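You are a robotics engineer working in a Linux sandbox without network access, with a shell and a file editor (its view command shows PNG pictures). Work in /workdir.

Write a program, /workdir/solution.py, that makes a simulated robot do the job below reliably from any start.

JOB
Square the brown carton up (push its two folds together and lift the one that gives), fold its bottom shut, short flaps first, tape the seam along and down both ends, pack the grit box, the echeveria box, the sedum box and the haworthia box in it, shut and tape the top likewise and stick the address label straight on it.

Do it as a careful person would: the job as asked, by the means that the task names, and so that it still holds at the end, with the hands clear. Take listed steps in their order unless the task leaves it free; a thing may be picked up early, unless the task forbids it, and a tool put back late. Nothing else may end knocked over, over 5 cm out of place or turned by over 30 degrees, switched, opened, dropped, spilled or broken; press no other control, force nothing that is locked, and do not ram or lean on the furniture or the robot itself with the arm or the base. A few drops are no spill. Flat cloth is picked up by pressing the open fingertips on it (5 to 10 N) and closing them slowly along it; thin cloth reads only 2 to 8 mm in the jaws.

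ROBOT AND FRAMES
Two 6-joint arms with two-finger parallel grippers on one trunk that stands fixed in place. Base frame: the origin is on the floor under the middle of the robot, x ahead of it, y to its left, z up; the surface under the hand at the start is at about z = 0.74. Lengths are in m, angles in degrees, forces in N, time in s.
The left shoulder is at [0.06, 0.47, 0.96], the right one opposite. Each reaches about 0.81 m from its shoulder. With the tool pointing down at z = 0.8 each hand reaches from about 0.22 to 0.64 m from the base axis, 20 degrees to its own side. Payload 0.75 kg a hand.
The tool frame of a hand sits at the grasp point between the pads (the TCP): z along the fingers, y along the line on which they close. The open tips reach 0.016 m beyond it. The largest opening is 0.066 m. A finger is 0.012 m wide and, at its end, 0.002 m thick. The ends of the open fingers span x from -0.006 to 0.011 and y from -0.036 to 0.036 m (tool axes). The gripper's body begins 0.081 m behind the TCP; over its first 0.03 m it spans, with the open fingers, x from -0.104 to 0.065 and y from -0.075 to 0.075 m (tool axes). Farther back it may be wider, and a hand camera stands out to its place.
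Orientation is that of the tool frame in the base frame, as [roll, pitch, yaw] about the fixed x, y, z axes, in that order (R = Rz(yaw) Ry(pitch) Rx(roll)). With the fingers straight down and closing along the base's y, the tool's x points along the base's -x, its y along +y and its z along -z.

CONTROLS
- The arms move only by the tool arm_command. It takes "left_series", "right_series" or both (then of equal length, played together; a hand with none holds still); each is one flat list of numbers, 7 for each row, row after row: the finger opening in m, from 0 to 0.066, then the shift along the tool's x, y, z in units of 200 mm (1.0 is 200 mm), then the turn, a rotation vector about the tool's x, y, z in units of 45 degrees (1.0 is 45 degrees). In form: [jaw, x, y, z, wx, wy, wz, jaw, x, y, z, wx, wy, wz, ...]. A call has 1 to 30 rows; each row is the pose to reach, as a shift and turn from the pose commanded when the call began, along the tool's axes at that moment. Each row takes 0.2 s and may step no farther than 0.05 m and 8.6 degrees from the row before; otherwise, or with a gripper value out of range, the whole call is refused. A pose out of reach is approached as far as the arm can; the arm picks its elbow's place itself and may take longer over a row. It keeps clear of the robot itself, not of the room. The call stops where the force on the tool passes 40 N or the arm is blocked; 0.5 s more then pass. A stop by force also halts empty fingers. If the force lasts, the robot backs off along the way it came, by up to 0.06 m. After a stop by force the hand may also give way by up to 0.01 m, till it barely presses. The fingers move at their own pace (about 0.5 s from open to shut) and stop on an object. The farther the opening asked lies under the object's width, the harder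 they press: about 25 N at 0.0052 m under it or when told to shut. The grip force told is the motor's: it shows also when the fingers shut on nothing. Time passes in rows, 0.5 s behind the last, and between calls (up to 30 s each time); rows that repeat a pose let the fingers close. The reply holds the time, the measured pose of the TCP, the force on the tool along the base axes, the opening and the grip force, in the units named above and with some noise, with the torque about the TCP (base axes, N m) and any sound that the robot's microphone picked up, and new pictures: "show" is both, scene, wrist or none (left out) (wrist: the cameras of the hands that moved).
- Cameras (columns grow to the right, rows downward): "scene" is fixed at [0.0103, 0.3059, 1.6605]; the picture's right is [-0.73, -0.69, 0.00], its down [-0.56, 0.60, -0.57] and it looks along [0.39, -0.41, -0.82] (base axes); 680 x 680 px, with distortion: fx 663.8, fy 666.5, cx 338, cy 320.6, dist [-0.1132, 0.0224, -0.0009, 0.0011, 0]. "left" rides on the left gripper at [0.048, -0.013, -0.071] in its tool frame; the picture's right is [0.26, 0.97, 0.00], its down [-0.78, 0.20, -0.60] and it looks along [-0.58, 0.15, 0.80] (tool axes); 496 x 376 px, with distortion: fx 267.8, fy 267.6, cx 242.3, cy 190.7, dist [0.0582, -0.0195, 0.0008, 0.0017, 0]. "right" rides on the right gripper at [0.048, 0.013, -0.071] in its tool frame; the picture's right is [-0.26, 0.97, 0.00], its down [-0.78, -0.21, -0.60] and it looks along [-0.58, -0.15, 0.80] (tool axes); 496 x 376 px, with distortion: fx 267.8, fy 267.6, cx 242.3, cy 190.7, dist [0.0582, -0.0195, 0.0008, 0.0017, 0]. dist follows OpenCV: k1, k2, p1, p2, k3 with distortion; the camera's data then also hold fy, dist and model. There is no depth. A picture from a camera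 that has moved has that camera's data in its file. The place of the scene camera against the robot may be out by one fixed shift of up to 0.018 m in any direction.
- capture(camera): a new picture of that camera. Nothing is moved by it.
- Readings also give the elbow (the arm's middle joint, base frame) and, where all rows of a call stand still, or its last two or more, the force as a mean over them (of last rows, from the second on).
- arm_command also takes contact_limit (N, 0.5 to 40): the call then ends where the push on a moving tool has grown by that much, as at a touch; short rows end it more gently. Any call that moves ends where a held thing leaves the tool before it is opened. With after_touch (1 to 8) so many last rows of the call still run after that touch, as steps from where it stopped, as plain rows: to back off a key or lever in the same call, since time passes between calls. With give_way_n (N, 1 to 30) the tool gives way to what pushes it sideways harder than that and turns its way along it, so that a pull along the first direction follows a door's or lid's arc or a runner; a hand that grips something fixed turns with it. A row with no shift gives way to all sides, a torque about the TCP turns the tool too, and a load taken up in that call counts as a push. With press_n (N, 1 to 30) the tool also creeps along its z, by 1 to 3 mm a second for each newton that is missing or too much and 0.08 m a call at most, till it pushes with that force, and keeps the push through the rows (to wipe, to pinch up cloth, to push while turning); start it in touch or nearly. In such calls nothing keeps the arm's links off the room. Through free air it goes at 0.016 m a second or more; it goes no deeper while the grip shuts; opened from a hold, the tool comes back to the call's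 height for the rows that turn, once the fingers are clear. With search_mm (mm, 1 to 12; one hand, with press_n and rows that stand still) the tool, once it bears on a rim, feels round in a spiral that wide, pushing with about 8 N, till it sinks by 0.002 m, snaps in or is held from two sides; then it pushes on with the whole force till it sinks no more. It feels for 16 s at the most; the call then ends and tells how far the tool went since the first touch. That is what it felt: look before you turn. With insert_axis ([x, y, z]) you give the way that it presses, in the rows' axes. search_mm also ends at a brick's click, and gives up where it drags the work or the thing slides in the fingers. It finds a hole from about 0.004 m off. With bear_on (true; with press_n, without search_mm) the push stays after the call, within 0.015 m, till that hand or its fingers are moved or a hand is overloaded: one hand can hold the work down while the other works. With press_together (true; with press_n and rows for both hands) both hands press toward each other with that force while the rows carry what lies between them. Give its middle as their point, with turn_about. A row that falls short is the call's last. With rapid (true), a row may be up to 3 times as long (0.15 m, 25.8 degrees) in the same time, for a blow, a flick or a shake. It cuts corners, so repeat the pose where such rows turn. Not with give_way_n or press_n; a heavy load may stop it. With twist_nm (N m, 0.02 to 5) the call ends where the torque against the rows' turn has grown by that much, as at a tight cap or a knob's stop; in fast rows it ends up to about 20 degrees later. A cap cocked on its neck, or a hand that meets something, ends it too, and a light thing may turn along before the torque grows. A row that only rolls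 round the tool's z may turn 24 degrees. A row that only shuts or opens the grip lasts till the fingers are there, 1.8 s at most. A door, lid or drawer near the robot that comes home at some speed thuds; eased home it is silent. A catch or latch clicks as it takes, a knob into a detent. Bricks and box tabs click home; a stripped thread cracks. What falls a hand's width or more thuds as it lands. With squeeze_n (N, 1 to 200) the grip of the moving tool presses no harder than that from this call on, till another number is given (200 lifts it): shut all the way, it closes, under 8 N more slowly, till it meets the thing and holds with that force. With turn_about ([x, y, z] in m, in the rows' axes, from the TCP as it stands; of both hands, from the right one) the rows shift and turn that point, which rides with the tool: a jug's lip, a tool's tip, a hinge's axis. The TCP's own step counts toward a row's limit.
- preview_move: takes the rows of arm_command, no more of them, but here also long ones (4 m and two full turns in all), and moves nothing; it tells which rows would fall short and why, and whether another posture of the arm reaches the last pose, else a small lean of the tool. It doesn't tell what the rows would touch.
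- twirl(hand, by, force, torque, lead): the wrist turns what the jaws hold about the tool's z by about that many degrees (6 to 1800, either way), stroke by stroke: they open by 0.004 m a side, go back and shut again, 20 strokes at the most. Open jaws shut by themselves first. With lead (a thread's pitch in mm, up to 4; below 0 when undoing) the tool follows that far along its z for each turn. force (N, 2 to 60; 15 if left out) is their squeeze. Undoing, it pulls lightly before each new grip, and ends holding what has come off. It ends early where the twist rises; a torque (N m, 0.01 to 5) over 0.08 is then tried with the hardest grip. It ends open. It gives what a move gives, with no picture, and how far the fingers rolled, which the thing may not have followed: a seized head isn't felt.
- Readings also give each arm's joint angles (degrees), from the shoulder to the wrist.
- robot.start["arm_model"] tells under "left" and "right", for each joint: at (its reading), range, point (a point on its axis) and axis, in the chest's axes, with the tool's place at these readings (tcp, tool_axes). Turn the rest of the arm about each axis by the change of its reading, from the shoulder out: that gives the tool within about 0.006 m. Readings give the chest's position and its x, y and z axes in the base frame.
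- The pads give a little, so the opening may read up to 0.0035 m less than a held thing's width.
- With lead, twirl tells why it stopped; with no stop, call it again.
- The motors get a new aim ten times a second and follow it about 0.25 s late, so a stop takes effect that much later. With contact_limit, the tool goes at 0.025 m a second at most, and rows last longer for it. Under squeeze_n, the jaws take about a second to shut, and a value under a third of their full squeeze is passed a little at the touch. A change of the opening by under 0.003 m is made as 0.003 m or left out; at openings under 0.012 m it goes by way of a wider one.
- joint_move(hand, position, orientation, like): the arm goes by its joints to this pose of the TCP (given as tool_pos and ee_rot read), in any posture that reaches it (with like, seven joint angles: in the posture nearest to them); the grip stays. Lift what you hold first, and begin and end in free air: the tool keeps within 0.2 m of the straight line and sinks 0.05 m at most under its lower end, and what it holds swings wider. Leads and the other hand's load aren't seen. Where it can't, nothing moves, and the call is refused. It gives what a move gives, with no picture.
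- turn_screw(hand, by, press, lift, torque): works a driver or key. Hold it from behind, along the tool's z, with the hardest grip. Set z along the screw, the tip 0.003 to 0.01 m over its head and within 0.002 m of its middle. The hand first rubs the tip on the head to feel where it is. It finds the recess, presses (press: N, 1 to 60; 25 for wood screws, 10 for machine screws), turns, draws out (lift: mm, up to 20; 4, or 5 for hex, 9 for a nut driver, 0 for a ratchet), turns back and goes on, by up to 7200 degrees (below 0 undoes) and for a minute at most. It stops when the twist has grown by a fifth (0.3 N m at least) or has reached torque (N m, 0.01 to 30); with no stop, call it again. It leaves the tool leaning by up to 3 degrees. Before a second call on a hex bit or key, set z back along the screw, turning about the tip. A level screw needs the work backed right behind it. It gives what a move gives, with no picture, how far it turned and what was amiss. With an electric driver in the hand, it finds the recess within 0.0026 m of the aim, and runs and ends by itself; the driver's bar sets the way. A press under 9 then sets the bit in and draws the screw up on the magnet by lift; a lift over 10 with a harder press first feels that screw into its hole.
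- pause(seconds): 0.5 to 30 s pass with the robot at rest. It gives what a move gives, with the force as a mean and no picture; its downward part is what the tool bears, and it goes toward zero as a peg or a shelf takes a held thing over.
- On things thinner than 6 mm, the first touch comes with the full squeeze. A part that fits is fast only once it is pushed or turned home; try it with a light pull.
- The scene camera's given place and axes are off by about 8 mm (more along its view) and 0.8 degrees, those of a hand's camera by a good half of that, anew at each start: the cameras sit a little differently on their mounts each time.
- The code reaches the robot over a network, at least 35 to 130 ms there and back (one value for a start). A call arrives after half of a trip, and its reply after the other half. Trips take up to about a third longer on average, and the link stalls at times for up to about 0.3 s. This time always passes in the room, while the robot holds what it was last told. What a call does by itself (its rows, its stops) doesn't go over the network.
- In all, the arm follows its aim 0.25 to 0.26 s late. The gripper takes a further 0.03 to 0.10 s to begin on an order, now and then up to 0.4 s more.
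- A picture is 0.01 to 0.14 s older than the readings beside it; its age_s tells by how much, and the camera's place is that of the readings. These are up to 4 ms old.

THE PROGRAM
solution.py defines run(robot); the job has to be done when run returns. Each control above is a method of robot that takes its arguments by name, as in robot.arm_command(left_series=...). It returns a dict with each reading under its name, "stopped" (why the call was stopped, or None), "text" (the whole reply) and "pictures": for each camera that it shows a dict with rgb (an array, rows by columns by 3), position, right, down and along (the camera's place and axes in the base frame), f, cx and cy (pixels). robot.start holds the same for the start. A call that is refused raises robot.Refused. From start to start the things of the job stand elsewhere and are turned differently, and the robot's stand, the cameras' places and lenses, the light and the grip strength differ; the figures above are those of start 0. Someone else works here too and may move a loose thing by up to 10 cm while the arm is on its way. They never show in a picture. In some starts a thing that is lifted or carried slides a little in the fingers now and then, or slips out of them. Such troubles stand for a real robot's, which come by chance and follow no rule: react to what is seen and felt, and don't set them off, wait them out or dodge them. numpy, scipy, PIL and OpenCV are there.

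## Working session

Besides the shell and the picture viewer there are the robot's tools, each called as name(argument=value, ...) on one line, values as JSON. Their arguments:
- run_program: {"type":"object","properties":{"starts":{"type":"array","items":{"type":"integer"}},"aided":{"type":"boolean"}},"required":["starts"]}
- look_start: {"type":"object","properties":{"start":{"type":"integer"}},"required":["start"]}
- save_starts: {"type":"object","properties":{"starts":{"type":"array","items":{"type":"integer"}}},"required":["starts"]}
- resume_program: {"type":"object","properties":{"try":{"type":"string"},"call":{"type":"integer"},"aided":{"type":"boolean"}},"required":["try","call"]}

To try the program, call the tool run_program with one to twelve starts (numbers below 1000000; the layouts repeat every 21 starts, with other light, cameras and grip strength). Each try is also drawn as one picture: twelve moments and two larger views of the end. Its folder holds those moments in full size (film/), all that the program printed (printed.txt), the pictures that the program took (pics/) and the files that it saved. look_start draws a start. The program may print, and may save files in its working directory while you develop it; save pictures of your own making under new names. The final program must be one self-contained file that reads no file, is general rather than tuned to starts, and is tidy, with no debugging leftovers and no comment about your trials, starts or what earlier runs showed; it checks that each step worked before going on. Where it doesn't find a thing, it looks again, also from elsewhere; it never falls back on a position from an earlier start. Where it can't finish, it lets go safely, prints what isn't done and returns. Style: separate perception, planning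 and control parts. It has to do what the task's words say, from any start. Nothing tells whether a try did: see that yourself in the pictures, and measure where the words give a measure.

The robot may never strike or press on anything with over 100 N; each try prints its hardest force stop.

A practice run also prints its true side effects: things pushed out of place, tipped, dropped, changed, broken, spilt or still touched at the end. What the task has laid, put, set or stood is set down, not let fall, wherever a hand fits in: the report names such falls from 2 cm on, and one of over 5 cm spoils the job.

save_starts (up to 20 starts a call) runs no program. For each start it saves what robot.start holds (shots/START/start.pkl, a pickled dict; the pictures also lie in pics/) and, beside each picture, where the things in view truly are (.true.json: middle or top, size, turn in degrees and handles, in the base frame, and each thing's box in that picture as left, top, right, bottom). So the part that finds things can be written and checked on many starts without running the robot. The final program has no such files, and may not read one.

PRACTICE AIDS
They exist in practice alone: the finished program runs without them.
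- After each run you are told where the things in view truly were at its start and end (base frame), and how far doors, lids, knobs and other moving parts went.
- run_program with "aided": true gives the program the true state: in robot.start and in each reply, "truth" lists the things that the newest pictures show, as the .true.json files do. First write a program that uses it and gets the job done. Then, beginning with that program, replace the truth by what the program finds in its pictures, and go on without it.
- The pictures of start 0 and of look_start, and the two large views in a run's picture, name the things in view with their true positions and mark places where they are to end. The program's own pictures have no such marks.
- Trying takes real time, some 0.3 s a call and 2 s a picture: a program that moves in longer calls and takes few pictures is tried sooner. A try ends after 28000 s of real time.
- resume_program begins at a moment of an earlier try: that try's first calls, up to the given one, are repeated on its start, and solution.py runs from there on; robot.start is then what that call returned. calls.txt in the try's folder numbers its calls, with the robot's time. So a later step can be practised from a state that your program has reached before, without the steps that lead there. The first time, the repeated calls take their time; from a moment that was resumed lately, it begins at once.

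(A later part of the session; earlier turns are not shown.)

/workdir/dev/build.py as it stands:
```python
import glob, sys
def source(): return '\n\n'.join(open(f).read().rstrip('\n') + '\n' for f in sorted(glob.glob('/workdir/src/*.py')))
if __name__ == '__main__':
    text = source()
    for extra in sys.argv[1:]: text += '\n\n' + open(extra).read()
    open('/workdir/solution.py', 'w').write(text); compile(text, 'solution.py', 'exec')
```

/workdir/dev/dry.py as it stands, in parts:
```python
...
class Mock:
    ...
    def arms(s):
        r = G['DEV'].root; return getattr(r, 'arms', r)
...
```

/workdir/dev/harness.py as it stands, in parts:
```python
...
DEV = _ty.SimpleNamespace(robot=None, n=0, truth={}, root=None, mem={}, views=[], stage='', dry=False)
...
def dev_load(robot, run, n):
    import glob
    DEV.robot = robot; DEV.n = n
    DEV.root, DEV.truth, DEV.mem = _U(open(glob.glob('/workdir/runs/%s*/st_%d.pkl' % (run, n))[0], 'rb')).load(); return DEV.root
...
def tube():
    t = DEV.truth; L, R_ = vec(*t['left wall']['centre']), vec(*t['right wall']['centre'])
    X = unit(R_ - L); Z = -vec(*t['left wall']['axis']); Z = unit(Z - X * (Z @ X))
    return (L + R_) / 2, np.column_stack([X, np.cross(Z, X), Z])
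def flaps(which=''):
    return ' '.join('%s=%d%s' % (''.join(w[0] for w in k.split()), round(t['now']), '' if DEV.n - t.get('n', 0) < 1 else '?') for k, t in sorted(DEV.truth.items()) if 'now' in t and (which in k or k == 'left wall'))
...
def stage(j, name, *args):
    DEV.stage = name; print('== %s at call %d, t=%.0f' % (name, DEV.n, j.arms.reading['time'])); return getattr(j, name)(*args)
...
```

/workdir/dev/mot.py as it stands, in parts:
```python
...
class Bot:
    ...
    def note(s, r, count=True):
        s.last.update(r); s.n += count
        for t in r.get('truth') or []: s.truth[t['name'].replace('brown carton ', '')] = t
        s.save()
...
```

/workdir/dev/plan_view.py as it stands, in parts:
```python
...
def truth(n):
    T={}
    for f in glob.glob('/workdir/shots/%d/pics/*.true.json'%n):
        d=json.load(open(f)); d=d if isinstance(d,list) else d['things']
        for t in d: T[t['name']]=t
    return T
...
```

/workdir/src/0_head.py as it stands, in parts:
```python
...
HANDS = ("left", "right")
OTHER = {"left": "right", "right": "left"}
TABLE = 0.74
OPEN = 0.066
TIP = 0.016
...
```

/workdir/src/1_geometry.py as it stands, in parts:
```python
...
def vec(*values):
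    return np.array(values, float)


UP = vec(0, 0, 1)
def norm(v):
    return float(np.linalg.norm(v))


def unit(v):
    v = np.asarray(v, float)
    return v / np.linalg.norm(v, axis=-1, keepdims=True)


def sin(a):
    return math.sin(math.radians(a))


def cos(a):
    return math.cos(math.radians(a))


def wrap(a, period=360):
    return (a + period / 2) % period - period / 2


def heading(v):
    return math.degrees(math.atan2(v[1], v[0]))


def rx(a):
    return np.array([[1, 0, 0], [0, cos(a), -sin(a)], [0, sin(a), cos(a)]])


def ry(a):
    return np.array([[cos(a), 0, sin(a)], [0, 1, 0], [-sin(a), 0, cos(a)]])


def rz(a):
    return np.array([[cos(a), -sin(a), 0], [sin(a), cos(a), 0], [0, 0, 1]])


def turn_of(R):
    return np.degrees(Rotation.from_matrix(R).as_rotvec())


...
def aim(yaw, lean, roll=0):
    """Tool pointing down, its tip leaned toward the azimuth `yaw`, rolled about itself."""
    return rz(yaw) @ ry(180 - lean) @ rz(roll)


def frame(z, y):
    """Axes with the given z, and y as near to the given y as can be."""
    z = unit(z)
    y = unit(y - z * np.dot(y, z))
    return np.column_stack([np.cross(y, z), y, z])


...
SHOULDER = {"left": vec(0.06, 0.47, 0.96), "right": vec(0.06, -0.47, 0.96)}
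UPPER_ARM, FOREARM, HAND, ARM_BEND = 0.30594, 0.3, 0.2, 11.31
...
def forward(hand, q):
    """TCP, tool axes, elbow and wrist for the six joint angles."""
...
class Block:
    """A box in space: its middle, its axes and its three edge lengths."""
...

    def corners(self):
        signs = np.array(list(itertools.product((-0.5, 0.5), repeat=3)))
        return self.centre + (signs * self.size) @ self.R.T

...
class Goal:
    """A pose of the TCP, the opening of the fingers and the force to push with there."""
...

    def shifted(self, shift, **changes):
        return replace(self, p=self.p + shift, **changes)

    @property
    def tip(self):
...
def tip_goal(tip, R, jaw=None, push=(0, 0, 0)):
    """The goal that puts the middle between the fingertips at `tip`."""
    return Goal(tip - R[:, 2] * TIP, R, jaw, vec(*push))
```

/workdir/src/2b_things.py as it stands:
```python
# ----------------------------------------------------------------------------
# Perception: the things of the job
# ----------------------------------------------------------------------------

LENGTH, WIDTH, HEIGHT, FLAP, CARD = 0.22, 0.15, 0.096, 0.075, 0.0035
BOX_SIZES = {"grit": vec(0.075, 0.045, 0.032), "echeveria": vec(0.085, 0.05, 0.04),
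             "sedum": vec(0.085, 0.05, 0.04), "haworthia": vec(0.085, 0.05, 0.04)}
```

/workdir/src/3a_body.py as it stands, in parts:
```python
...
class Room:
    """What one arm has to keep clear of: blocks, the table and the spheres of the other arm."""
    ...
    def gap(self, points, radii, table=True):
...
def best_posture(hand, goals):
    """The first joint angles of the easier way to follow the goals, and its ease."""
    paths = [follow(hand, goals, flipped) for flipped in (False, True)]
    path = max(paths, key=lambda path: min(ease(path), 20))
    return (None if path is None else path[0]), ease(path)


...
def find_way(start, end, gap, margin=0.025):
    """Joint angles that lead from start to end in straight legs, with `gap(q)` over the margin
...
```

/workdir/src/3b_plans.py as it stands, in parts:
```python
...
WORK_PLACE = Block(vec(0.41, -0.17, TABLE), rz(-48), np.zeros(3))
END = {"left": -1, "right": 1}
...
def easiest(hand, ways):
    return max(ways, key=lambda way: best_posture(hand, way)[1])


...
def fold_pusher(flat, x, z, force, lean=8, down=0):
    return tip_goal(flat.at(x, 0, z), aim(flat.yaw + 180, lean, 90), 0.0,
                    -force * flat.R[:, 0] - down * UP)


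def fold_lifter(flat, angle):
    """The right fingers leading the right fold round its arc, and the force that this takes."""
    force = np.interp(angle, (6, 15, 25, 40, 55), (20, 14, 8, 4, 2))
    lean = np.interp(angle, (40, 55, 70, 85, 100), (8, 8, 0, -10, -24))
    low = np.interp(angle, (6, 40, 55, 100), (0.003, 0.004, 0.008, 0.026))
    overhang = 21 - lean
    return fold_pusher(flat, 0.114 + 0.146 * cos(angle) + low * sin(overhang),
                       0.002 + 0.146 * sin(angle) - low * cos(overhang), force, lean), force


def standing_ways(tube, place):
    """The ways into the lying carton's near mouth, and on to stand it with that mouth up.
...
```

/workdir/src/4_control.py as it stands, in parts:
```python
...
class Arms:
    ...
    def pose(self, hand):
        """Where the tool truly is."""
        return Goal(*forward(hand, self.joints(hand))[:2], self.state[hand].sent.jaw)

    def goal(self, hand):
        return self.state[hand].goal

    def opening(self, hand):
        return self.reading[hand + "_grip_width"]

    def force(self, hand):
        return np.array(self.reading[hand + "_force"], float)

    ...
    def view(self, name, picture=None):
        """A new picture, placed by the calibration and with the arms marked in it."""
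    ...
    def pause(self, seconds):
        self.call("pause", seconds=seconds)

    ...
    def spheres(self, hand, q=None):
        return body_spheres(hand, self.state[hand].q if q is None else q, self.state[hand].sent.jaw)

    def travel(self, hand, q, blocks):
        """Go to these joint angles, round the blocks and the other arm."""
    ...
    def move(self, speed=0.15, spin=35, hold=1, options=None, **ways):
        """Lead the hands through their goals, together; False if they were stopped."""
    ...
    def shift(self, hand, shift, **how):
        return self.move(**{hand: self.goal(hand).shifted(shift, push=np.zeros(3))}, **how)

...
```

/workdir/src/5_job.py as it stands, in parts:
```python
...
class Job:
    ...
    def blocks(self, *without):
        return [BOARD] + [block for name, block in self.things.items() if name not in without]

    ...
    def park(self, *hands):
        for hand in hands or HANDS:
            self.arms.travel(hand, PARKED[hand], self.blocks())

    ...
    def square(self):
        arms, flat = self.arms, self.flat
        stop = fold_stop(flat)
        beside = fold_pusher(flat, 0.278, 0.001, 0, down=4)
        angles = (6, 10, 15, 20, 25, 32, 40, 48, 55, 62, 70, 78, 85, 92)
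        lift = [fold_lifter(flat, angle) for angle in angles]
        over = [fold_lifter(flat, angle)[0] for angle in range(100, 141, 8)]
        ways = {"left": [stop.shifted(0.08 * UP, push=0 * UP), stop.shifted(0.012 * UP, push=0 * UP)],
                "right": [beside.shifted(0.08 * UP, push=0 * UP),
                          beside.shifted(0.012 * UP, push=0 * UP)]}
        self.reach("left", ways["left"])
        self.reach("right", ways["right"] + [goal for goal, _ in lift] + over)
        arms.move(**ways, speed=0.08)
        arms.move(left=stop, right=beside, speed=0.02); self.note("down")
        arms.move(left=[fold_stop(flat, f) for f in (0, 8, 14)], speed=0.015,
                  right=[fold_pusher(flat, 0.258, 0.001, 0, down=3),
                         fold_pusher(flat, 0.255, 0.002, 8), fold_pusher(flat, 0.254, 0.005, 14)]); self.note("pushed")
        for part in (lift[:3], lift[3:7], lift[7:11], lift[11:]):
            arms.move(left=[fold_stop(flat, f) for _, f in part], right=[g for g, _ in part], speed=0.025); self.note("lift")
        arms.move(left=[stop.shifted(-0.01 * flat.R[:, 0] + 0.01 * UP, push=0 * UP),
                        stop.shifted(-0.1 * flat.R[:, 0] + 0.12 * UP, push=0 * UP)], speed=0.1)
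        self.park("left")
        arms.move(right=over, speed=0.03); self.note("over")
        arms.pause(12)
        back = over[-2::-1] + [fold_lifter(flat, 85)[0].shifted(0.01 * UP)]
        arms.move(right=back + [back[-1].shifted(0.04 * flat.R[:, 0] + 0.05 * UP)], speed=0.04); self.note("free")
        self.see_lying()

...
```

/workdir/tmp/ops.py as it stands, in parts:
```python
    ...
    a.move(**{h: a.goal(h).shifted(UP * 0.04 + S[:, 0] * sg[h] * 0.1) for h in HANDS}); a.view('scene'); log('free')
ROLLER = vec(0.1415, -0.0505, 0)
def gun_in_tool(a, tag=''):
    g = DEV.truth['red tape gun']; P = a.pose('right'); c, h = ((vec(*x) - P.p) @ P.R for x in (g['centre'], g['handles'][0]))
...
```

run_program(starts=[13], aided=true)

```text
start 13: the program crashed; ended at 168 s after 130 calls; force stops 0; side effects: none; picture: runs/036_start13/film.png
truly, at the start (base frame, m): brown carton middle [0.43, -0.155, 0.742], turned -90.0 degrees; grit box middle [0.615, -0.047, 0.756], turned 151.0 degrees; brown carton inside top [0.388, -0.155, 0.818], turned -90.0 degrees; echeveria box middle [0.28, 0.183, 0.76], turned 100.0 degrees; sedum box middle [0.469, 0.041, 0.76], turned 115.0 degrees; haworthia box middle [0.427, 0.211, 0.76], turned -160.0 degrees; address label middle [0.578, 0.07, 0.815], turned -90.0 degrees; brown carton left bottom flap middle [0.348, -0.12, 0.748], turned to 0.0 degrees (shut 90.0, open 0.0); brown carton front bottom flap middle [0.344, -0.155, 0.742], turned to 0.0 degrees (shut 90.0, open 0.0); brown carton left wall middle [0.43, -0.12, 0.748], turned to 2.0 degrees (shut 90.0, open 0.0); brown carton left top flap middle [0.512, -0.12, 0.748], turned to 0.0 degrees (shut 90.0, open 0.0); brown carton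 back bottom flap middle [0.344, -0.305, 0.751], turned to 0.0 degrees (shut 90.0, open 0.0); brown carton front top flap middle [0.516, -0.155, 0.742], turned to 0.0 degrees (shut 90.0, open 0.0); brown carton back wall middle [0.43, -0.305, 0.751], turned to 178.0 degrees (shut 90.0, open 0.0); brown carton right bottom flap middle [0.347, -0.34, 0.744], turned to -0.0 degrees (shut 90.0, open 0.0); brown carton right wall middle [0.43, -0.34, 0.744], turned to 2.0 degrees (shut 90.0, open 0.0)
truly, at the end (base frame, m): brown carton middle [0.428, -0.119, 0.742], turned -100.0 degrees; grit box middle [0.615, -0.047, 0.756], turned 151.0 degrees; brown carton inside top [0.386, -0.112, 0.818], turned -100.0 degrees; echeveria box middle [0.28, 0.183, 0.76], turned 100.0 degrees; sedum box middle [0.482, 0.076, 0.76], turned 124.0 degrees; haworthia box middle [0.427, 0.211, 0.76], turned -160.0 degrees; address label middle [0.578, 0.07, 0.815], turned -90.0 degrees; brown carton back bottom flap middle [0.344, -0.097, 0.895], turned to 0.0 degrees (shut 90.0, open 0.0); brown carton right bottom flap middle [0.327, -0.211, 0.819], turned to -0.0 degrees (shut 90.0, open 0.0); brown carton back wall middle [0.429, -0.113, 0.895], turned to 87.6 degrees (shut 90.0, open 0.0); brown carton left bottom flap middle [0.368, 0.009, 0.819], turned to 0.0 degrees (shut 90.0, open 0.0); brown carton front bottom flap middle [0.343, -0.104, 0.743], turned to 1.3 degrees (shut 90.0, open 0.0); brown carton right wall middle [0.408, -0.226, 0.819], turned to 92.4 degrees (shut 90.0, open 0.0); brown carton left wall middle [0.449, -0.006, 0.819], turned to 92.4 degrees (shut 90.0, open 0.0); brown carton back top flap middle [0.514, -0.128, 0.896], turned to -1.3 degrees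 (shut 90.0, open 0.0); brown carton right top flap middle [0.489, -0.241, 0.819], turned to 0.1 degrees (shut 90.0, open 0.0)
truly, parts that move: brown carton left bottom flap turns from 90 (shut) to 0 (open) degrees: 0 at the start, 0 to 0 on the way, 0 at the end; brown carton front bottom flap turns from 90 (shut) to 0 (open) degrees: 0 at the start, 0 to 1.3 on the way, 1.3 at the end; brown carton left wall turns from 90 (shut) to 0 (open) degrees: 2 at the start, 2 to 135 on the way, 92.4 at the end; brown carton left top flap turns from 90 (shut) to 0 (open) degrees: 0 at the start, 0 to 13.7 on the way, 4 at the end; brown carton back bottom flap turns from 90 (shut) to 0 (open) degrees: 0 at the start, 0 to 0 on the way, 0 at the end; brown carton front top flap turns from 90 (shut) to 0 (open) degrees: 0 at the start, 0 to 0.4 on the way, 0.4 at the end; brown carton back wall turns from 90 (shut) to 0 (open) degrees: 178 at the start, 45 to 178 on the way, 87.6 at the end; brown carton right bottom flap turns from 90 (shut) to 0 (open) degrees: -0 at the start, -0 to -0 on the way, -0 at the end
  0.746] yaw -90 Z[1. 0. 0.] bbf=0 fbf=0 lbf=0 lw=2 rbf=0
99 pushed L e[ 3 -1  6] F[-6 23 18] R e[-1 -4 -2] F[ -1 -25  -1] [ 0.432 -0.224  0.747] yaw -91 Z[ 1.   -0.01 -0.01] bbf=0 fbf=0 lbf=0 lw=2 rbf=0
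101 lift L e[ 6 -1  6] F[ 0 17 14] R e[3 3 4] F[ -1 -21   2] [ 0.434 -0.223  0.757] yaw -92 Z[ 1.   -0.03 -0.  ] bbf=0 fbf=0 lbf=0 lw=18 rbf=0
103 lift L e[4 0 3] F[ 1  4 14] R e[1 4 2] F[ 0 -5 -1] [ 0.434 -0.202  0.792] yaw -91 Z[ 1.   -0.01  0.  ] bbf=0 fbf=0 lbf=0 lw=40 rbf=0
105 lift L e[4 2 2] F[ 1  2 12] R e[ 3 -7  7] F[ -7 -10  10] [ 0.435 -0.176  0.811] yaw -90 Z[1. 0. 0.] bbf=0 fbf=0 lbf=0 lw=64 rbf=0
107 lift L e[3 2 1] F[ 0  5 12] R e[ 6 -4 20] F[-10 -11  23] [ 0.435 -0.151  0.818] yaw -89 Z[ 1.    0.01 -0.  ] bbf=0 fbf=0 lbf=0 lw=84 rbf=0
113 over L e[-1  0  0] F[3 0 1] R e[0 1 8] F[ -8 -11   8] [ 0.436 -0.068  0.805] yaw -100 Z[ 0.99 -0.17 -0.  ] bbf=0 fbf=1 lbf=0? lw=135 rbf=0
116 free L e[-2  0  0] F[2 0 0] R e[-3  9 -1] F[ 2  1 -2] [ 0.428 -0.116  0.819] yaw -101 Z[ 0.98 -0.18  0.  ] bbf=0 fbf=1 lbf=0? lw=92 rbf=0
124 lying L e[-2 -1  0] F[-3  6 -1] R e[1 0 0] F[3 1 0] [ 0.428 -0.116  0.819] yaw -101 Z[ 0.98 -0.18  0.  ] bbf=0 fbf=1 lbf=0 lw=92 rbf=0
== stand at call 124, t=162
   REFUSED joint_move it found no way there; nothing moved
end at call 129 real 170 s
Traceback (most recent call last):
  File "solution.py", line 1019, in run
    try: trial(robot)
         ~~~~~^^^^^^^
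  File "solution.py", line 1053, in trial
    stage(j, 'square'); stage(j, 'stand')
                        ~~~~~^^^^^^^^^^^^
  File "solution.py", line 1016, in stage
    DEV.stage = name; print('== %s at call %d, t=%.0f' % (name, DEV.n, j.arms.reading['time'])); return getattr(j, name)(*args)
                                                                                                        ~~~~~~~~~~~~~~~~^^^^^^^
  File "solution.py", line 955, in stand
    self.reach("right", enter + carry + leave)
    ~~~~~~~~~~^^^^^^^^^^^^^^^^^^^^^^^^^^^^^^^^
  File "solution.py", line 896, in reach
    self.arms.travel(hand, q, self.blocks(*without))
    ~~~~~~~~~~~~~~~~^^^^^^^^^^^^^^^^^^^^^^^^^^^^^^^^
  File "solution.py", line 802, in travel
    raise Failure(f"the {hand} arm was stopped on its way")
<run_path>.Failure: the right arm was stopped on its way
```

```bash
cd /workdir && head -12 runs/036_start13/printed.txt | cut -c1-170; tail -7 runs/036_start13/calls.txt | cut -c1-260; cat > dev/st.py <<'EOF'
"""offline: load a saved state.  from st import *; j = load('036', 124)"""
import sys, pickle, types; sys.path.insert(0, '/workdir/dev')
import build as _b
exec(compile(_b.source() + open('/workdir/dev/harness.py').read() + open('/workdir/dev/cheat.py').read(), 'all_src', 'exec'))
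def load(run, n): DEV.dry = True; return dev_load(types.SimpleNamespace(), run, n)
EOF
cat > tmp/t.py <<'EOF'
import sys; sys.path.insert(0,'/workdir/dev')
from st import *
j=load('036',124); a=j.arms
enter, carry, leave = standing_ways(j.things["carton"], WORK_PLACE)
q,e=best_posture('right',enter+carry+leave); print(q,e,a.state['right'].q)
room=Room(j.blocks(),a.spheres('left'))
for l in find_way(a.state['right'].q,q,lambda q: room.gap(*a.spheres('right',q))): print(l.round(), forward('right',l)[0], forward('right',l)[3], room.gap(*a.spheres('right',l)))
j=load('036',129); print(j.arms.state['right'].q)
EOF
python3 tmp/t.py
```

```text
== survey at call 0, t=0
[[ 0.95  -0.114 -0.102 -1.436 -0.974 -3.841]
 [-0.004  0.001  0.006 -0.17  -0.119  0.029]
 [ 0.864 -0.2   -0.078 -3.788  1.293  0.887]
 [ 0.    -0.    -0.001 -0.139  0.216  0.005]
 [-0.009  0.009 -0.002 -0.246 -0.237 -0.203]] 286
== square at call 88, t=97
97 down L e[-2 -1  4] F[-5  4 19] R e[-3 -1  0] F[ 0 -1 14] [ 0.43  -0.23   0.746] yaw -90 Z[1. 0. 0.] bbf=0 fbf=0 lbf=0 lw=2 rbf=0
99 pushed L e[ 3 -1  6] F[-6 23 18] R e[-1 -4 -2] F[ -1 -25  -1] [ 0.432 -0.224  0.747] yaw -91 Z[ 1.   -0.01 -0.01] bbf=0 fbf=0 lbf=0 lw=2 rbf=0
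101 lift L e[ 6 -1  6] F[ 0 17 14] R e[3 3 4] F[ -1 -21   2] [ 0.434 -0.223  0.757] yaw -92 Z[ 1.   -0.03 -0.  ] bbf=0 fbf=0 lbf=0 lw=18 rbf=0
103 lift L e[4 0 3] F[ 1  4 14] R e[1 4 2] F[ 0 -5 -1] [ 0.434 -0.202  0.792] yaw -91 Z[ 1.   -0.01  0.  ] bbf=0 fbf=0 lbf=0 lw=40 rbf=0
105 lift L e[4 2 2] F[ 1  2 12] R e[ 3 -7  7] F[ -7 -10  10] [ 0.435 -0.176  0.811] yaw -90 Z[1. 0. 0.] bbf=0 fbf=0 lbf=0 lw=64 rbf=0
123 162.3 s capture
124 162.4 s capture
125 163.6 s arm_command
126 165.0 s joint_move
127 166.2 s joint_move
128 167.3 s joint_move
129 168.2 s joint_move
[ 84.1698  20.2821 100.8969 -66.101   81.0889  30.3378] 13.213603268894772 [ 31.2158 -20.5968 131.1905   3.3043  60.9189 -20.1763]
[ 87.  20. 105. -55.  83.  22.] [ 0.2423 -0.1225  0.9424] [ 0.0827 -0.067   1.0494] 0.031054313786020374
[ 84.  20. 101. -66.  81.  30.] [ 0.2805 -0.0884  0.9808] [ 0.1024 -0.0552  1.0653] -0.0015335383570580056
[ 85.9486  25.0576 102.3603 -58.6968  80.2828  26.5495]
```

View /workdir/runs/036_start13/film.png

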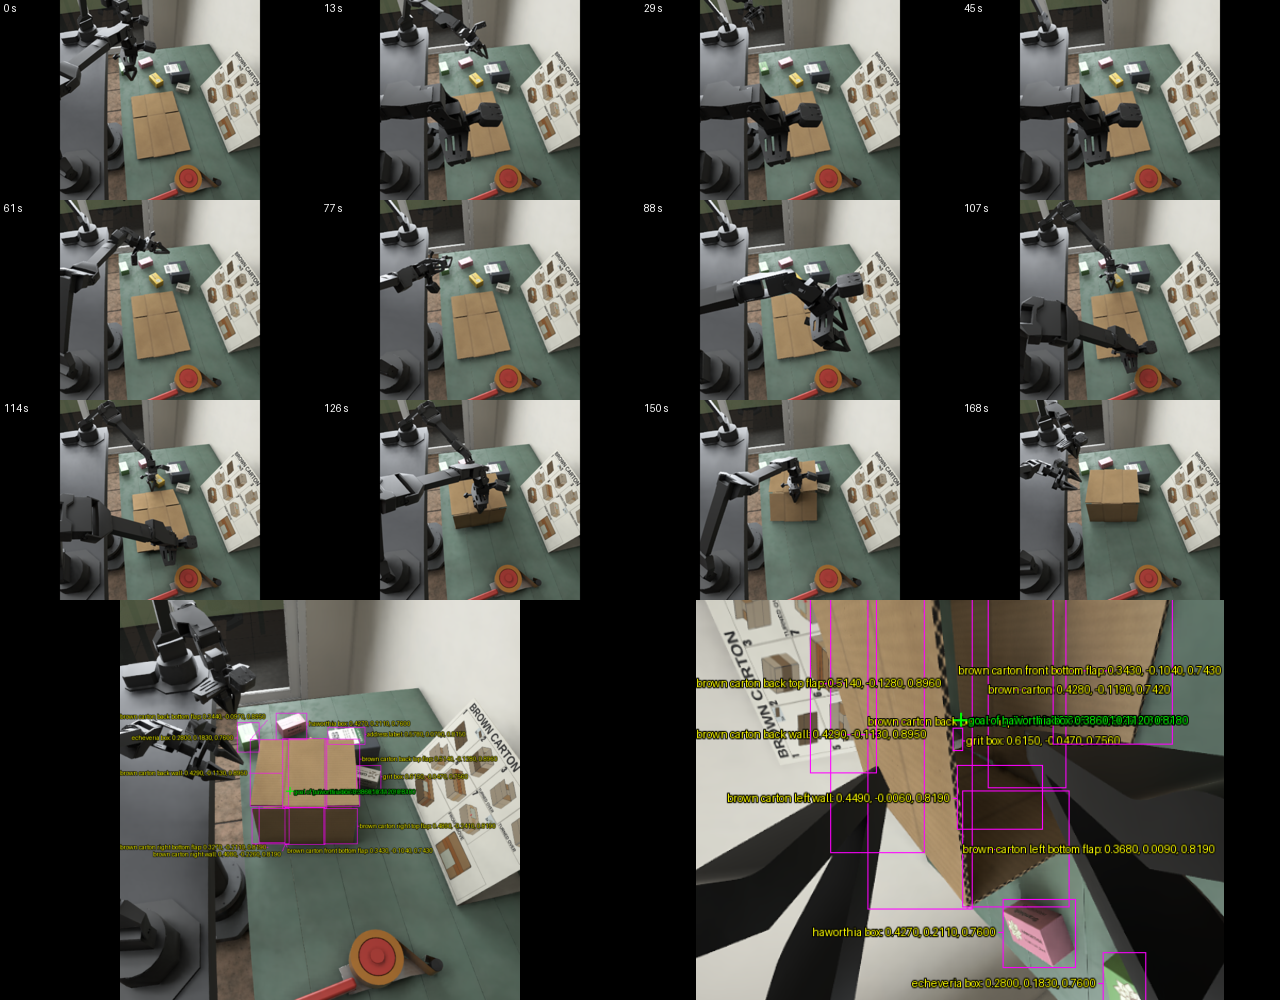

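```bash
cd /workdir && for r in 033 034; do sed -n '/^def trial/,$p' runs/${r}_start13/solution.py | cut -c1-220; cut -c1-175 runs/${r}_start13/printed.txt | grep -v "^   call" | tail -12; done; python3 dev/crop.py 034 3 1.4 150 100 500 420 1 3 5 2>&1 | tail -1
```

```text
def trial(robot):
    a = dev_load(robot, '032_start13', 125)
    DEV.mem['gun'] = (vec(0.114, 0.036, 0.147), DEV.mem['gun'][1]); a.load['right'] = (3.6, a.load['right'][1])
    o, S = rim(); X = S[:, 0]; at = lambda x, z: o + S @ vec(x, 0, z)
    def log(t): a.view('scene'); tell(a, t, which='bottom'); print('      roller', roller(a, o, S), [k for k in DEV.truth if 'tape' in k and 'gun' not in k])
    hold_flaps(a, o, S, -0.06); log('held')
    p = vec(0.46, -0.40, 0.88); F = 6; k = -45
    a.move(right=gun_goal(p, S, 0)); a.move(right=gun_way(S, (p, 0, O), (at(0.16, -0.045), k, O)))
    a.move(right=gun_way(S, (at(0.16, -0.045), k, O), (at(0.1255, -0.045), k, O), (at(0.1255, -0.045), k, -F * X)), speed=0.04, hold=3); log('on end')
    arc = [(at(0.1135 + 0.012 * cos(t), 0.002 + 0.012 * sin(t)), k, -F * (X * cos(t) + UP * sin(t))) for t in (0, 30, 60, 90)]
    a.move(right=gun_way(S, (at(0.1255, -0.045), k, -F * X), *arc), speed=0.03); log('on edge')
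    a.move(right=gun_way(S, arc[-1], (at(0.06, 0.014), -10, -8 * UP), (at(0.0, 0.014), 0, -8 * UP)), speed=0.04); log('middle'); a.view('left'); a.view('right'); gun_in_tool(a)
   reach left [ 51.  29.  67.  29.  47. -43.] 28.5
131 held L e[0 1 6] F[ 2  1 25] R e[ 3 -1  6] F[-3  0 -6] [ 0.401 -0.128  0.864] yaw -82 Z[-0.  0. -1.] bbf=90 fbf=90 lbf=90 lw=89? rbf=90
      roller [279.  24. -28.] []
135 on end L e[0 2 5] F[ 1  1 24] R e[2 0 5] F[ 5 -9 -6] [ 0.401 -0.128  0.864] yaw -82 Z[-0.  0. -1.] bbf=90 fbf=90 lbf=90 lw=89? rbf=90
      roller [124.   5. -37.] []
137 on edge L e[-1  1  6] F[ 1  0 24] R e[ -1  -5 -10] F[ 5 -4 -5] [ 0.401 -0.128  0.864] yaw -82 Z[-0.  0. -1.] bbf=90 fbf=90 lbf=90 lw=89? rbf=90
      roller [119.  -3.   1.] []
140 middle L e[0 3 6] F[-1  4 26] R e[ 19 -38 -24] F[  0 -18  -7] [ 0.4   -0.128  0.864] yaw -82 Z[ 0. -0. -1.] bbf=90 fbf=90 lbf=90 lw=89? rbf=90
      roller [ 61.   5. -13.] []
142  fresh lam 48.0 inplane -19.4 tcp in gun [-46. -15.   1.] roller in tool [125. -29. 141.] e [ 19. -38. -24.] turn [ 6.6  2.9 -1.9] w 0.0356
def trial(robot):
    a = dev_load(robot, '033_start13', 135)
    o, S = rim(); X = S[:, 0]; at = lambda x, z: o + S @ vec(x, 0, z); G0 = DEV.mem['gun']
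    def log(t):
        a.view('scene'); DEV.mem['gun'] = G0; r = roller(a, o, S); gun_in_tool(a, t); print('      roller', r, roller(a, o, S), 'F', np.round(a.force('right') @ S), flaps('bottom'), np.round(tube()[0], 3)); DEV.mem['gun'
    cur = [(at(0.1255, -0.045), -45, -6 * X)]
    def go(t, *steps, speed=0.03):
        a.move(right=gun_way(S, cur[0], *steps), speed=speed, spin=20); cur[0] = steps[-1]; log(t)
    log('start')
    go('up', (at(0.1255, -0.035), -25, -4 * X + 4 * UP), (at(0.1255, 0.0), -20, -3 * X + 4 * UP))
    go('above', (at(0.1255, 0.04), -10, 4 * UP))
    go('over', (at(0.11, 0.04), 20, 3 * UP - 2 * X))
    go('down', (at(0.10, 0.02), 25, - 3 * X), (at(0.10, 0.014), 25, -4 * X - 6 * UP))
    go('along', (at(0.05, 0.014), 25, -4 * X - 6 * UP))
    go('along', (at(0.03, 0.014), 10, -4 * X - 6 * UP)); a.view('left')
138 up fresh lam 51.7 inplane -3.2 tcp in gun [-47. -13.   0.] roller in tool [118.  27. 149.] e [ 2. 10. 15.] turn [-2.6 -1.6  1.2] w 0.0220
      roller [108.   8.  20.] [115.   7.  13.] F [ 2.  0. -7.] bbf=90 fbf=90 lbf=90 lw=89 rbf=90 [ 0.401 -0.128  0.864]
140 above fresh lam 52.0 inplane -2.1 tcp in gun [-46. -12.   0.] roller in tool [116.  32. 149.] e [ 4. -0. 13.] turn [-0.6 -2.2  0.1] w 0.0220
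      roller [125.  10.  54.] [128.  10.  50.] F [ 0. -4. -7.] bbf=90 fbf=90 lbf=90 lw=89 rbf=90 [ 0.401 -0.128  0.864]
142 over fresh lam 52.5 inplane -0.6 tcp in gun [-44. -12.   0.] roller in tool [113.  36. 147.] e [ 1.  2. 12.] turn [ 0.5 -2.6 -0.4] w 0.0220
      roller [110.  10.  53.] [109.  11.  53.] F [ 4. -4. -7.] bbf=90 fbf=90 lbf=90 lw=89 rbf=90 [ 0.401 -0.128  0.864]
144 down fresh lam 52.3 inplane -1.2 tcp in gun [-43. -12.  -0.] roller in tool [114.  35. 146.] e [-7. 10. -1.] turn [-1.5 -0.5 -1.6] w 0.0220
      roller [88. -5. 13.] [89. -5. 15.] F [-3.  3. 10.] bbf=90 fbf=90 lbf=90 lw=89 rbf=90 [ 0.4   -0.128  0.864]
146 along fresh lam 52.2 inplane -1.2 tcp in gun [-43. -12.  -0.] roller in tool [114.  34. 146.] e [-7.  6. -1.] turn [-1.2  0.  -1.7] w 0.0220
      roller [43. -7. 13.] [44. -8. 15.] F [ 6. -2.  5.] bbf=90 fbf=90 lbf=90 lw=89 rbf=90 [ 0.4   -0.128  0.864]
148 along fresh lam 52.0 inplane -1.1 tcp in gun [-45. -13.  -1.] roller in tool [116.  34. 148.] e [-8.  9.  1.] turn [-2.4  0.2 -0.9] w 0.0220
      roller [15. -9. 15.] [ 17. -10.  14.] F [-3.  2.  8.] bbf=90 fbf=90 lbf=90 lw=89 rbf=90 [ 0.4   -0.128  0.864]
```

View /workdir/runs/035_start13/film.png

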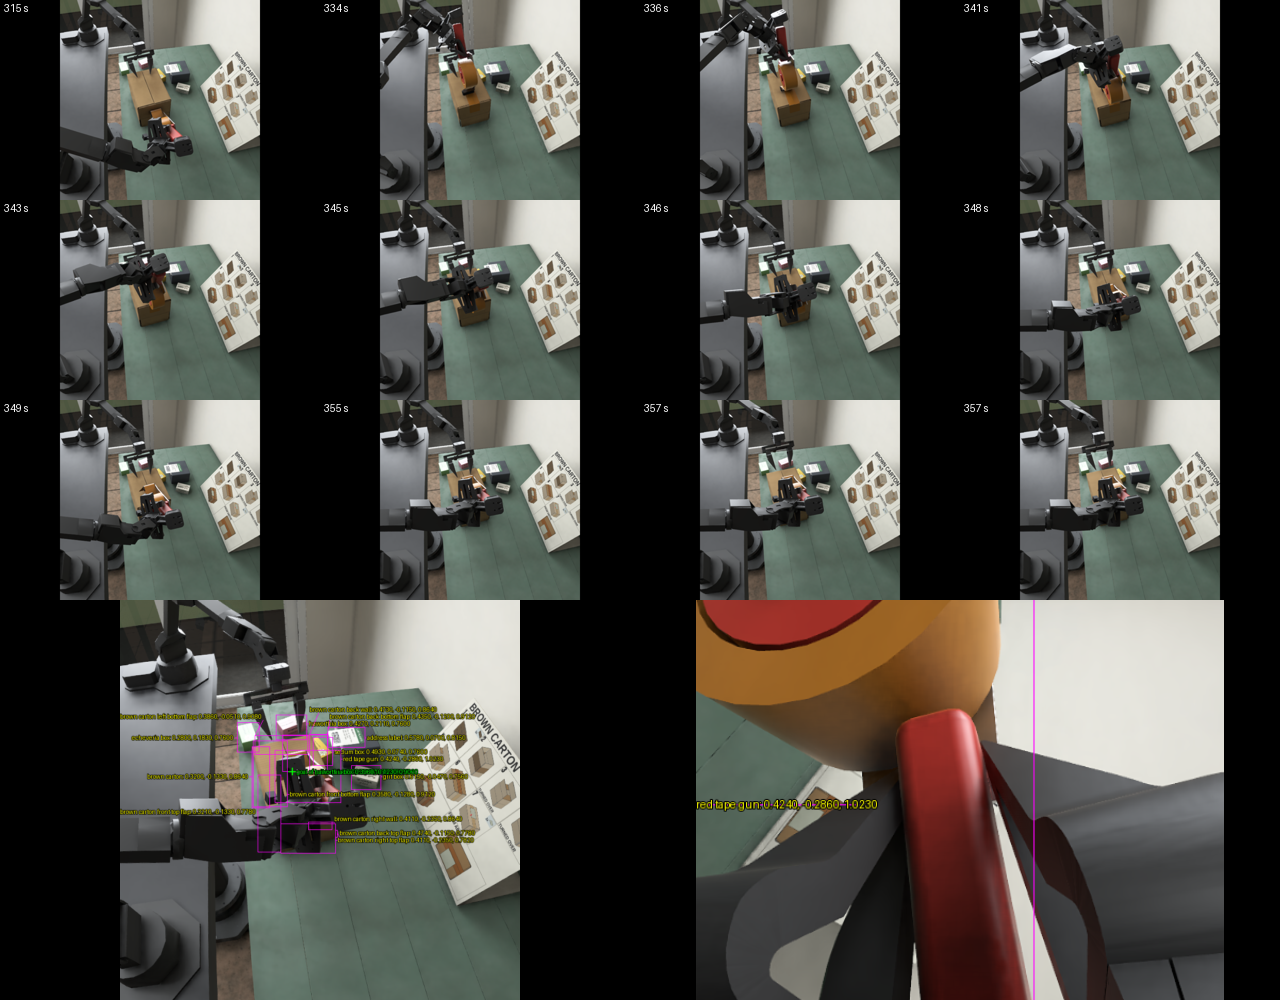

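```bash
cd /workdir && python3 - <<'EOF'
s=open('src/1_geometry.py').read()
s+='''

def touch_goal(point, normal, R, force=0.0, jaw=0.0):
    """The goal where the fingertips bear on a face at `point`, against its normal."""
    across = R.T @ normal
    corner = vec(0.0025 - 0.006 * np.clip(4 * across[0], -1, 1),
                 0 if jaw else -0.002 * np.clip(4 * across[1], -1, 1), TIP)
    return Goal(point - R @ corner, R, jaw, -force * normal)
'''
s=s.replace('''    def shifted(self, shift, **changes):
        return replace(self, p=self.p + shift, **changes)
''','''    def shifted(self, shift, **changes):
        """The goal moved into free air, where it pushes on nothing."""
        return replace(self, **{"p": self.p + shift, "push": np.zeros(3), **changes})
''')
s=s.replace('''    def corners(self):''','''    def way(self, *local):
        return self.R @ vec(*local)

    def corners(self):''')
open('src/1_geometry.py','w').write(s)
s=open('src/4_control.py').read()
s=s.replace("self.goal(hand).shifted(shift, push=np.zeros(3))","self.goal(hand).shifted(shift)")
open('src/4_control.py','w').write(s)
s=open('src/2b_things.py').read()
s+='''ROLLER = vec(0.1415, -0.0505, 0)
'''
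open('src/2b_things.py','w').write(s)
s=open('src/3b_plans.py').read()
s=s.replace('''    lean = np.interp(angle, (40, 55, 70, 85, 100), (8, 8, 0, -10, -24))
    low = np.interp(angle, (6, 40, 55, 100), (0.003, 0.004, 0.008, 0.026))
    overhang = 21 - lean
    return fold_pusher(flat, 0.114 + 0.146 * cos(angle) + low * sin(overhang),
                       0.002 + 0.146 * sin(angle) - low * cos(overhang), force, lean), force
''','''    lean = np.interp(angle, (78, 90), (8, -24))
    low = np.interp(angle, (6, 60, 78), (0.003, 0.004, 0.022))
    overhang = 21 - lean
    return fold_pusher(flat, 0.114 + 0.147 * cos(angle) + low * sin(overhang),
                       0.002 + 0.147 * sin(angle) - low * cos(overhang), force, lean), force
''')
s+='''

def short_flap_way(rim, hand):
    """From outside a short flap, with it far into the carton, and back out."""
    end = END[hand]

    def at(angle, roll, away=0.0):
        reach = np.interp(angle, (0, 80), (0.062, 0.04))
        normal = rim.way(end * cos(angle), 0, sin(angle))
        point = rim.at(end * (0.1065 - reach * sin(angle)), 0, reach * cos(angle))
        return touch_goal(point + normal * (CARD + away), normal,
                          aim(rim.yaw + 90 + 90 * end, 18, roll),
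                          0 if away else np.interp(angle, (0, 45), (0, 4)))

    def way(roll):
        return ([at(0, roll, 0.025).shifted(rim.way(0.04 * end, 0, 0.04)), at(0, roll, 0.025)]
                + [at(angle, roll) for angle in np.linspace(0, 135, 10)]
                + [at(75, roll, 0.01), at(60, roll, 0.02),
                   at(60, roll, 0.02).shifted(rim.way(0.06 * end, 0, 0.05))])

    return easiest(hand, map(way, (90, -90)))


def wedge_way(rim):
    """The open right fingers going down between the short flaps, to keep both under the rim."""
    def way(twist):
        down = touch_goal(rim.at(0, -0.025, -0.016), UP, aim(rim.yaw - 90 + twist, 0), 0, OPEN)
        return [down.shifted(0.115 * UP), down.shifted(0.04 * UP), down]

    return easiest("right", map(way, (-20, 20)))


def flap_pinch(rim, angle, jaw, back=0.0):
    """The left fingers round the far long flap's end, with that flap at the given angle."""
    R = rim.R @ rx(angle)
    return tip_goal(rim.at(0, WIDTH / 2 - CARD / 2, 0) + R @ vec(-0.088 - back, 0, 0.052),
                    R @ aim(0, 75), jaw)


def near_flap_way(rim):
    """From outside the near long flap, with it down flat, and back out."""
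    def at(angle, roll, away=0.0):
        reach = np.interp(angle, (0, 90), (0.062, 0.05))
        normal = rim.way(0, -cos(angle), sin(angle))
        point = rim.at(-0.01, reach * sin(angle) - WIDTH / 2 + CARD, reach * cos(angle))
        return touch_goal(point + normal * (CARD + away), normal, aim(rim.yaw + 90, 25, roll),
                          0 if away else np.interp(angle, (0, 45), (0, 4)))

    return ([at(0, -90, 0.04).shifted(0.07 * UP), at(0, -90, 0.04)]
            + [at(angle, -90) for angle in np.linspace(0, 90, 9)]
            + [at(60, -90, 0.005), at(35, -90, 0.015), at(35, -90, 0.015).shifted(0.06 * UP)])


def seam_press_way(rim):
    """The open left fingers laying both long flaps flat, near the left end."""
    down = touch_goal(rim.at(-0.065, 0, CARD), UP, aim(rim.yaw, 45), 12, OPEN)
    return [down.shifted(rim.way(0, 0.02, 0.1)), down.shifted(rim.way(0, 0.02, 0.06)),
            down.shifted(0.01 * UP, push=-4 * UP), down]


def steady_way(rim):
    """The left fingers bearing on the far long flap, clear of the gun's way."""
    down = touch_goal(rim.at(-0.04, 0.055, CARD), UP, aim(rim.yaw - 55, 50), 15)
    return [down.shifted(0.06 * UP), down.shifted(0.01 * UP), down]


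def gun_grip(gun):
    return Goal(gun.at(-0.046, -0.017, -0.002), aim(gun.yaw, 48, 180), 0.045)


def gun_goal(held, rim, x, z, pitch, push=(0, 0)):
    """The goal that puts the roller at x and z from the rim's middle. `held` is the roller's
    place and the gun's axes in the tool; a positive pitch leans the handle to the left end."""
    R = rim.R @ ry(-pitch) @ frame(vec(0, -1, 0), vec(1, 0, 0)) @ held.R.T
    return Goal(rim.at(x, 0, z) - R @ held.centre, R, 0.0, rim.way(push[0], 0, push[1]))


def gun_way(held, rim, *stations):
    """Goals through stations of (x, z, pitch, push along x, push along z)."""
    stations = np.array([station + (0,) * (5 - len(station)) for station in stations], float)
    rows = [stations[0]]
    for a, b in zip(stations, stations[1:]):
        rows += list(np.linspace(a, b, 2 + int(abs(b[2] - a[2]) / 7))[1:])
    return [gun_goal(held, rim, *row[:3], row[3:]) for row in rows]
'''
open('src/3b_plans.py','w').write(s)
s=open('src/5_job.py').read()
s=s.replace(", push=0 * UP","")
s=s.replace("angles = (6, 10, 15, 20, 25, 32, 40, 48, 55, 62, 70, 78, 85, 92)","angles = (6, 10, 15, 20, 25, 32, 40, 48, 55, 60, 70, 78, 84, 90)")
s=s.replace('''        self.arms.travel(hand, q, self.blocks(*without))
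''','''        if Room([], self.arms.spheres(OTHER[hand])).gap(*self.arms.spheres(hand, q), False) < 0.03:
            self.park(OTHER[hand])
        self.arms.travel(hand, q, self.blocks(*without))
''')
s=s.replace('''        self.reach("right", enter + carry + leave)''','''        self.park("left")
        self.reach("right", enter + carry + leave)''')
s+='''
    def fold_short_flaps(self):
        arms = self.arms
        ways = {hand: short_flap_way(self.rim, hand) for hand in HANDS}
        for hand in HANDS:
            self.reach(hand, ways[hand])
        arms.move(**{hand: ways[hand][1] for hand in HANDS})
        arms.move(**{hand: ways[hand][2:-3] for hand in HANDS}, speed=0.06); self.note("in")
        arms.pause(10)
        arms.move(**{hand: ways[hand][-3:] for hand in HANDS}, speed=0.06); self.note("free")

    def fold_long_flaps(self):
        arms, rim = self.arms, self.rim
        wedge, near = wedge_way(rim), near_flap_way(rim)
        enter = [flap_pinch(rim, 0, 0.05, 0.07), flap_pinch(rim, 0, 0.05)]
        fold = [flap_pinch(rim, angle, 0.0) for angle in range(0, 66, 13)]
        self.reach("left", enter + fold)
        self.reach("right", wedge)
        arms.move(left=enter, speed=0.06)
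        arms.move(right=wedge, speed=0.06); self.note("wedged")
        arms.grip("left", 0.0); print(arms.opening("left"))
        arms.move(left=fold, speed=0.04, spin=20); self.note("far folded")
        arms.move(right=wedge[::-1], speed=0.08); self.note("wedge out")
        self.reach("right", near)
        arms.move(right=near[1])
        arms.move(right=near[2:7], speed=0.05); self.note("near half")
        arms.move(right=near[7:-3], speed=0.05); self.note("near folded")
        arms.pause(8)
        arms.move(left=flap_pinch(rim, 42, 0.0), spin=20)
        arms.grip("left", 0.02)
        arms.move(left=flap_pinch(rim, 42, 0.02, 0.07), speed=0.06); self.note("left out")
        arms.move(right=near[-3:], speed=0.06); self.note("free")

    def press_seam(self):
        way = seam_press_way(self.rim)
        self.park("right")
        self.reach("left", way)
        self.arms.move(left=way, speed=0.05); self.note("pressed")

    def take_gun(self):
        arms, gun = self.arms, self.things["gun"]
        grip = gun_grip(gun)
        self.reach("right", [grip.shifted(0.09 * UP), grip, grip.shifted(0.15 * UP)])
        arms.move(right=grip, speed=0.08)
        arms.grip("right", 0.0, rows=5)
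        R = aim(0, 51.5, 180).T
        self.held_gun = Block(R @ (ROLLER - vec(-0.046, -0.015, 0)), R, np.zeros(3))
        arms.load["right"] = (3.2, R @ vec(0.076, 0.017, 0), self.held_gun.centre)
        arms.move(right=grip.shifted(0.06 * UP, jaw=0.0), speed=0.03)
        arms.move(right=[grip.shifted(0.15 * UP, jaw=0.0)] + self.gun_turn(gun), speed=0.1)
        self.see_held_gun()

    def gun_turn(self, gun):
        quarter = math.copysign(90, self.arms.state["right"].q[5])
        return [Goal(vec(0.36, -0.48, 1.0), aim(gun.yaw, 0, roll), 0.0) for roll in (180, quarter, 0)]

    def roll(self, *stations, speed=0.04):
        self.arms.move(right=gun_way(self.held_gun, self.rim, *stations), speed=speed, spin=20)
        self.note_gun(stations[-1])

    def tape_first(self):
        arms = self.arms
        wall, top = 0.1255, 0.0145
        self.roll((0.2, 0.03, 0), (0.16, -0.05, -45), speed=0.12)
        self.roll((0.16, -0.05, -45), (wall, -0.05, -45), (wall, -0.05, -45, -6))
        self.roll((wall, -0.05, -45, -6), (wall, -0.005, -30, -5), (wall, 0.005, -25, -1, 1),
                  (wall, 0.035, -10), (0.107, 0.035, 10), (0.107, top, 15, 0, -6))
        self.roll((0.107, top, 15, 0, -6), (0.03, top, 5, 0, -6))

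    def tape_second(self):
        arms = self.arms
        wall, top = 0.1255, 0.0145
        press, steady = seam_press_way(self.rim), steady_way(self.rim)
        arms.move(left=[press[-1].shifted(0.02 * UP), press[-1].shifted(self.rim.way(-0.02, 0.08, 0.05), jaw=0.0)] + steady, speed=0.08); self.note("steady")
        self.roll((0.03, top, 5, 0, -6), (-0.1, top, 45, 0, -6))
        self.roll((-0.1, top, 45, 0, -6), *[(-0.1135 - 0.012 * sin(a), 0.0025 + 0.012 * cos(a), 58, 5 * sin(a), -5 * cos(a)) for a in (0, 30, 60, 90)])
        self.roll((-wall, 0.0025, 58, 5), (-wall, -0.06, 58, 5))
'''
open('src/5_job.py','w').write(s)
s=open('dev/cheat.py').read()
s+='''
def true_gun(a):
    g = DEV.truth['red tape gun']; P = a.pose('right'); c, h = ((vec(*x) - P.p) @ P.R for x in (g['centre'], g['handles'][0]))
    u = unit(c - h); z = unit(np.cross(u, vec(0, -1, 0))); T = np.column_stack([u, np.cross(z, u), z]) @ rz(-10.3)
    return Block(c + T @ ROLLER, T, np.zeros(3)), g['n'] == DEV.n
def _see_held_gun(self):
    self.arms.view('right'); b, fresh = true_gun(self.arms); print('   held gun', self.held_gun.centre.round(3), 'true', b.centre.round(3), fresh, 'turn', turn_of(self.held_gun.R.T @ b.R).round(1))
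    if fresh and not DEV.dry: self.held_gun = b
def _note_gun(self, st):
    a = self.arms; a.view('scene')
    if DEV.dry: return
    b, fresh = true_gun(a); P = a.pose('right'); c, K = tube(); u = (P.R @ b.R)[:, 0] @ self.rim.R
    loc = lambda b: np.round((P.p + P.R @ b.centre - self.rim.centre) @ self.rim.R * 1000).astype(int)
    print(DEV.n, 'aim', np.round(vec(*st[:2]) * 1000), st[2], 'fk', loc(self.held_gun), 'true' if fresh else 'old', loc(b), 'k %.0f' % math.degrees(math.atan2(u[0], -u[2])), 'F', np.round(a.force('right') @ self.rim.R).astype(int), 'w %.4f' % a.opening('right'), 'carton', np.round((c - self.rim.centre) @ self.rim.R * 1000).astype(int), '%.0f' % wrap(heading(K[:, 0]) - self.rim.yaw, 180), flaps(DEV.mem.get('which', 'bottom')))
Job.see_held_gun, Job.note_gun = _see_held_gun, _note_gun
'''
open('dev/cheat.py','w').write(s)
EOF
cat > tmp/e.py <<'EOF'
def trial(robot):
    j = dev_load(robot, '036', 124)
    for s in 'stand fold_short_flaps fold_long_flaps'.split(): stage(j, s)
    if DEV.dry:
        for s in 'press_seam take_gun tape_first tape_second'.split(): stage(j, s)
EOF
./go 20
```

```text
end at call 150 real 0 s
Traceback (most recent call last):
  File "/workdir/dev/dry.py", line 32, in <module>
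    G['run'](Mock()); print('dry run ok, calls up to', G['DEV'].n)
    ~~~~~~~~^^^^^^^^
  File "/workdir/solution.py", line 1196, in run
    try: trial(robot)
         ~~~~~^^^^^^^
  File "/workdir/solution.py", line 1244, in trial
    for s in 'stand fold_short_flaps fold_long_flaps'.split(): stage(j, s)
                                                               ~~~~~^^^^^^
  File "/workdir/solution.py", line 1193, in stage
    DEV.stage = name; print('== %s at call %d, t=%.0f' % (name, DEV.n, j.arms.reading['time'])); return getattr(j, name)(*args)
                                                                                                        ~~~~~~~~~~~~~~~~^^^^^^^
  File "/workdir/solution.py", line 1068, in fold_short_flaps
    self.reach(hand, ways[hand])
    ~~~~~~~~~~^^^^^^^^^^^^^^^^^^
  File "/workdir/solution.py", line 990, in reach
    raise Failure(f"the {hand} arm cannot follow its way from {np.round(way[0].p, 2)}")
<run_path>.Failure: the left arm cannot follow its way from [ 0.29 -0.04  1.03]
```

```bash
cd /workdir && cat > tmp/t.py <<'EOF'
import sys; sys.path.insert(0,'/workdir/dev')
from st import *
def dist(h,g): return norm(g.p-g.R[:,2]*HAND-SHOULDER[h])
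for W in (WORK_PLACE, Block(vec(.40,-.15,TABLE),rz(-48),0), Block(vec(.39,-.14,TABLE),rz(-52),0)):
  for top in (0.171,0.1):
    rim=Block(W.at(0,0,top),W.R,0); print(W.centre,W.yaw,top)
    held=Block(aim(0,51.5,180).T@(ROLLER-vec(-.046,-.015,0)),aim(0,51.5,180).T,0)
    for n,h,w in (('short','left',short_flap_way(rim,'left')),('short','right',short_flap_way(rim,'right')),('wedge','right',wedge_way(rim)),('near','right',near_flap_way(rim)),
       ('pinch','left',[flap_pinch(rim,0,.05,.07)]+[flap_pinch(rim,k,0) for k in (0,30,65)]),('press','left',seam_press_way(rim)+steady_way(rim)),
       ('gun','right',gun_way(held,rim,(0.2,0.03,0),(.16,-.05,-45),(.125,0.03,-10),(0,.014,10),(-.1,.014,45),(-.125,0,58),(-.125,-.07,58),(-.125,-.07,30)))):
        print('  ',n,h,'%.0f'%best_posture(h,w)[1],'maxdist %.3f'%max(dist(h,g) for g in w),end=';')
    print()
EOF
python3 tmp/t.py
```

```text
[ 0.41 -0.17  0.74] -48.00000000000001 0.171
   short left -inf maxdist 0.625;   short right 11 maxdist 0.588;   wedge right 12 maxdist 0.509;   near right 31 maxdist 0.410;   pinch left 19 maxdist 0.456;   press left 6 maxdist 0.600;   gun right 19 maxdist 0.566;
[ 0.41 -0.17  0.74] -48.00000000000001 0.1
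   short left -inf maxdist 0.610;   short right 25 maxdist 0.561;   wedge right 12 maxdist 0.475;   near right 17 maxdist 0.368;   pinch left 17 maxdist 0.462;   press left 6 maxdist 0.585;   gun right 15 maxdist 0.556;
[ 0.4  -0.15  0.74] -48.00000000000001 0.171
   short left 3 maxdist 0.602;   short right 13 maxdist 0.584;   wedge right 11 maxdist 0.514;   near right 31 maxdist 0.415;   pinch left 22 maxdist 0.434;   press left 17 maxdist 0.579;   gun right 23 maxdist 0.557;
[ 0.4  -0.15  0.74] -48.00000000000001 0.1
   short left 9 maxdist 0.586;   short right 27 maxdist 0.556;   wedge right 11 maxdist 0.481;   near right 18 maxdist 0.374;   pinch left 19 maxdist 0.440;   press left 10 maxdist 0.564;   gun right 17 maxdist 0.542;
[ 0.39 -0.14  0.74] -52.0 0.171
   short left 17 maxdist 0.587;   short right 19 maxdist 0.564;   wedge right 18 maxdist 0.514;   near right 32 maxdist 0.418;   pinch left 21 maxdist 0.412;   press left 17 maxdist 0.579;   gun right 14 maxdist 0.590;
[ 0.39 -0.14  0.74] -52.0 0.1
   short left 14 maxdist 0.571;   short right 31 maxdist 0.535;   wedge right 18 maxdist 0.481;   near right 19 maxdist 0.377;   pinch left 22 maxdist 0.418;   press left 7 maxdist 0.564;   gun right 9 maxdist 0.575;
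```

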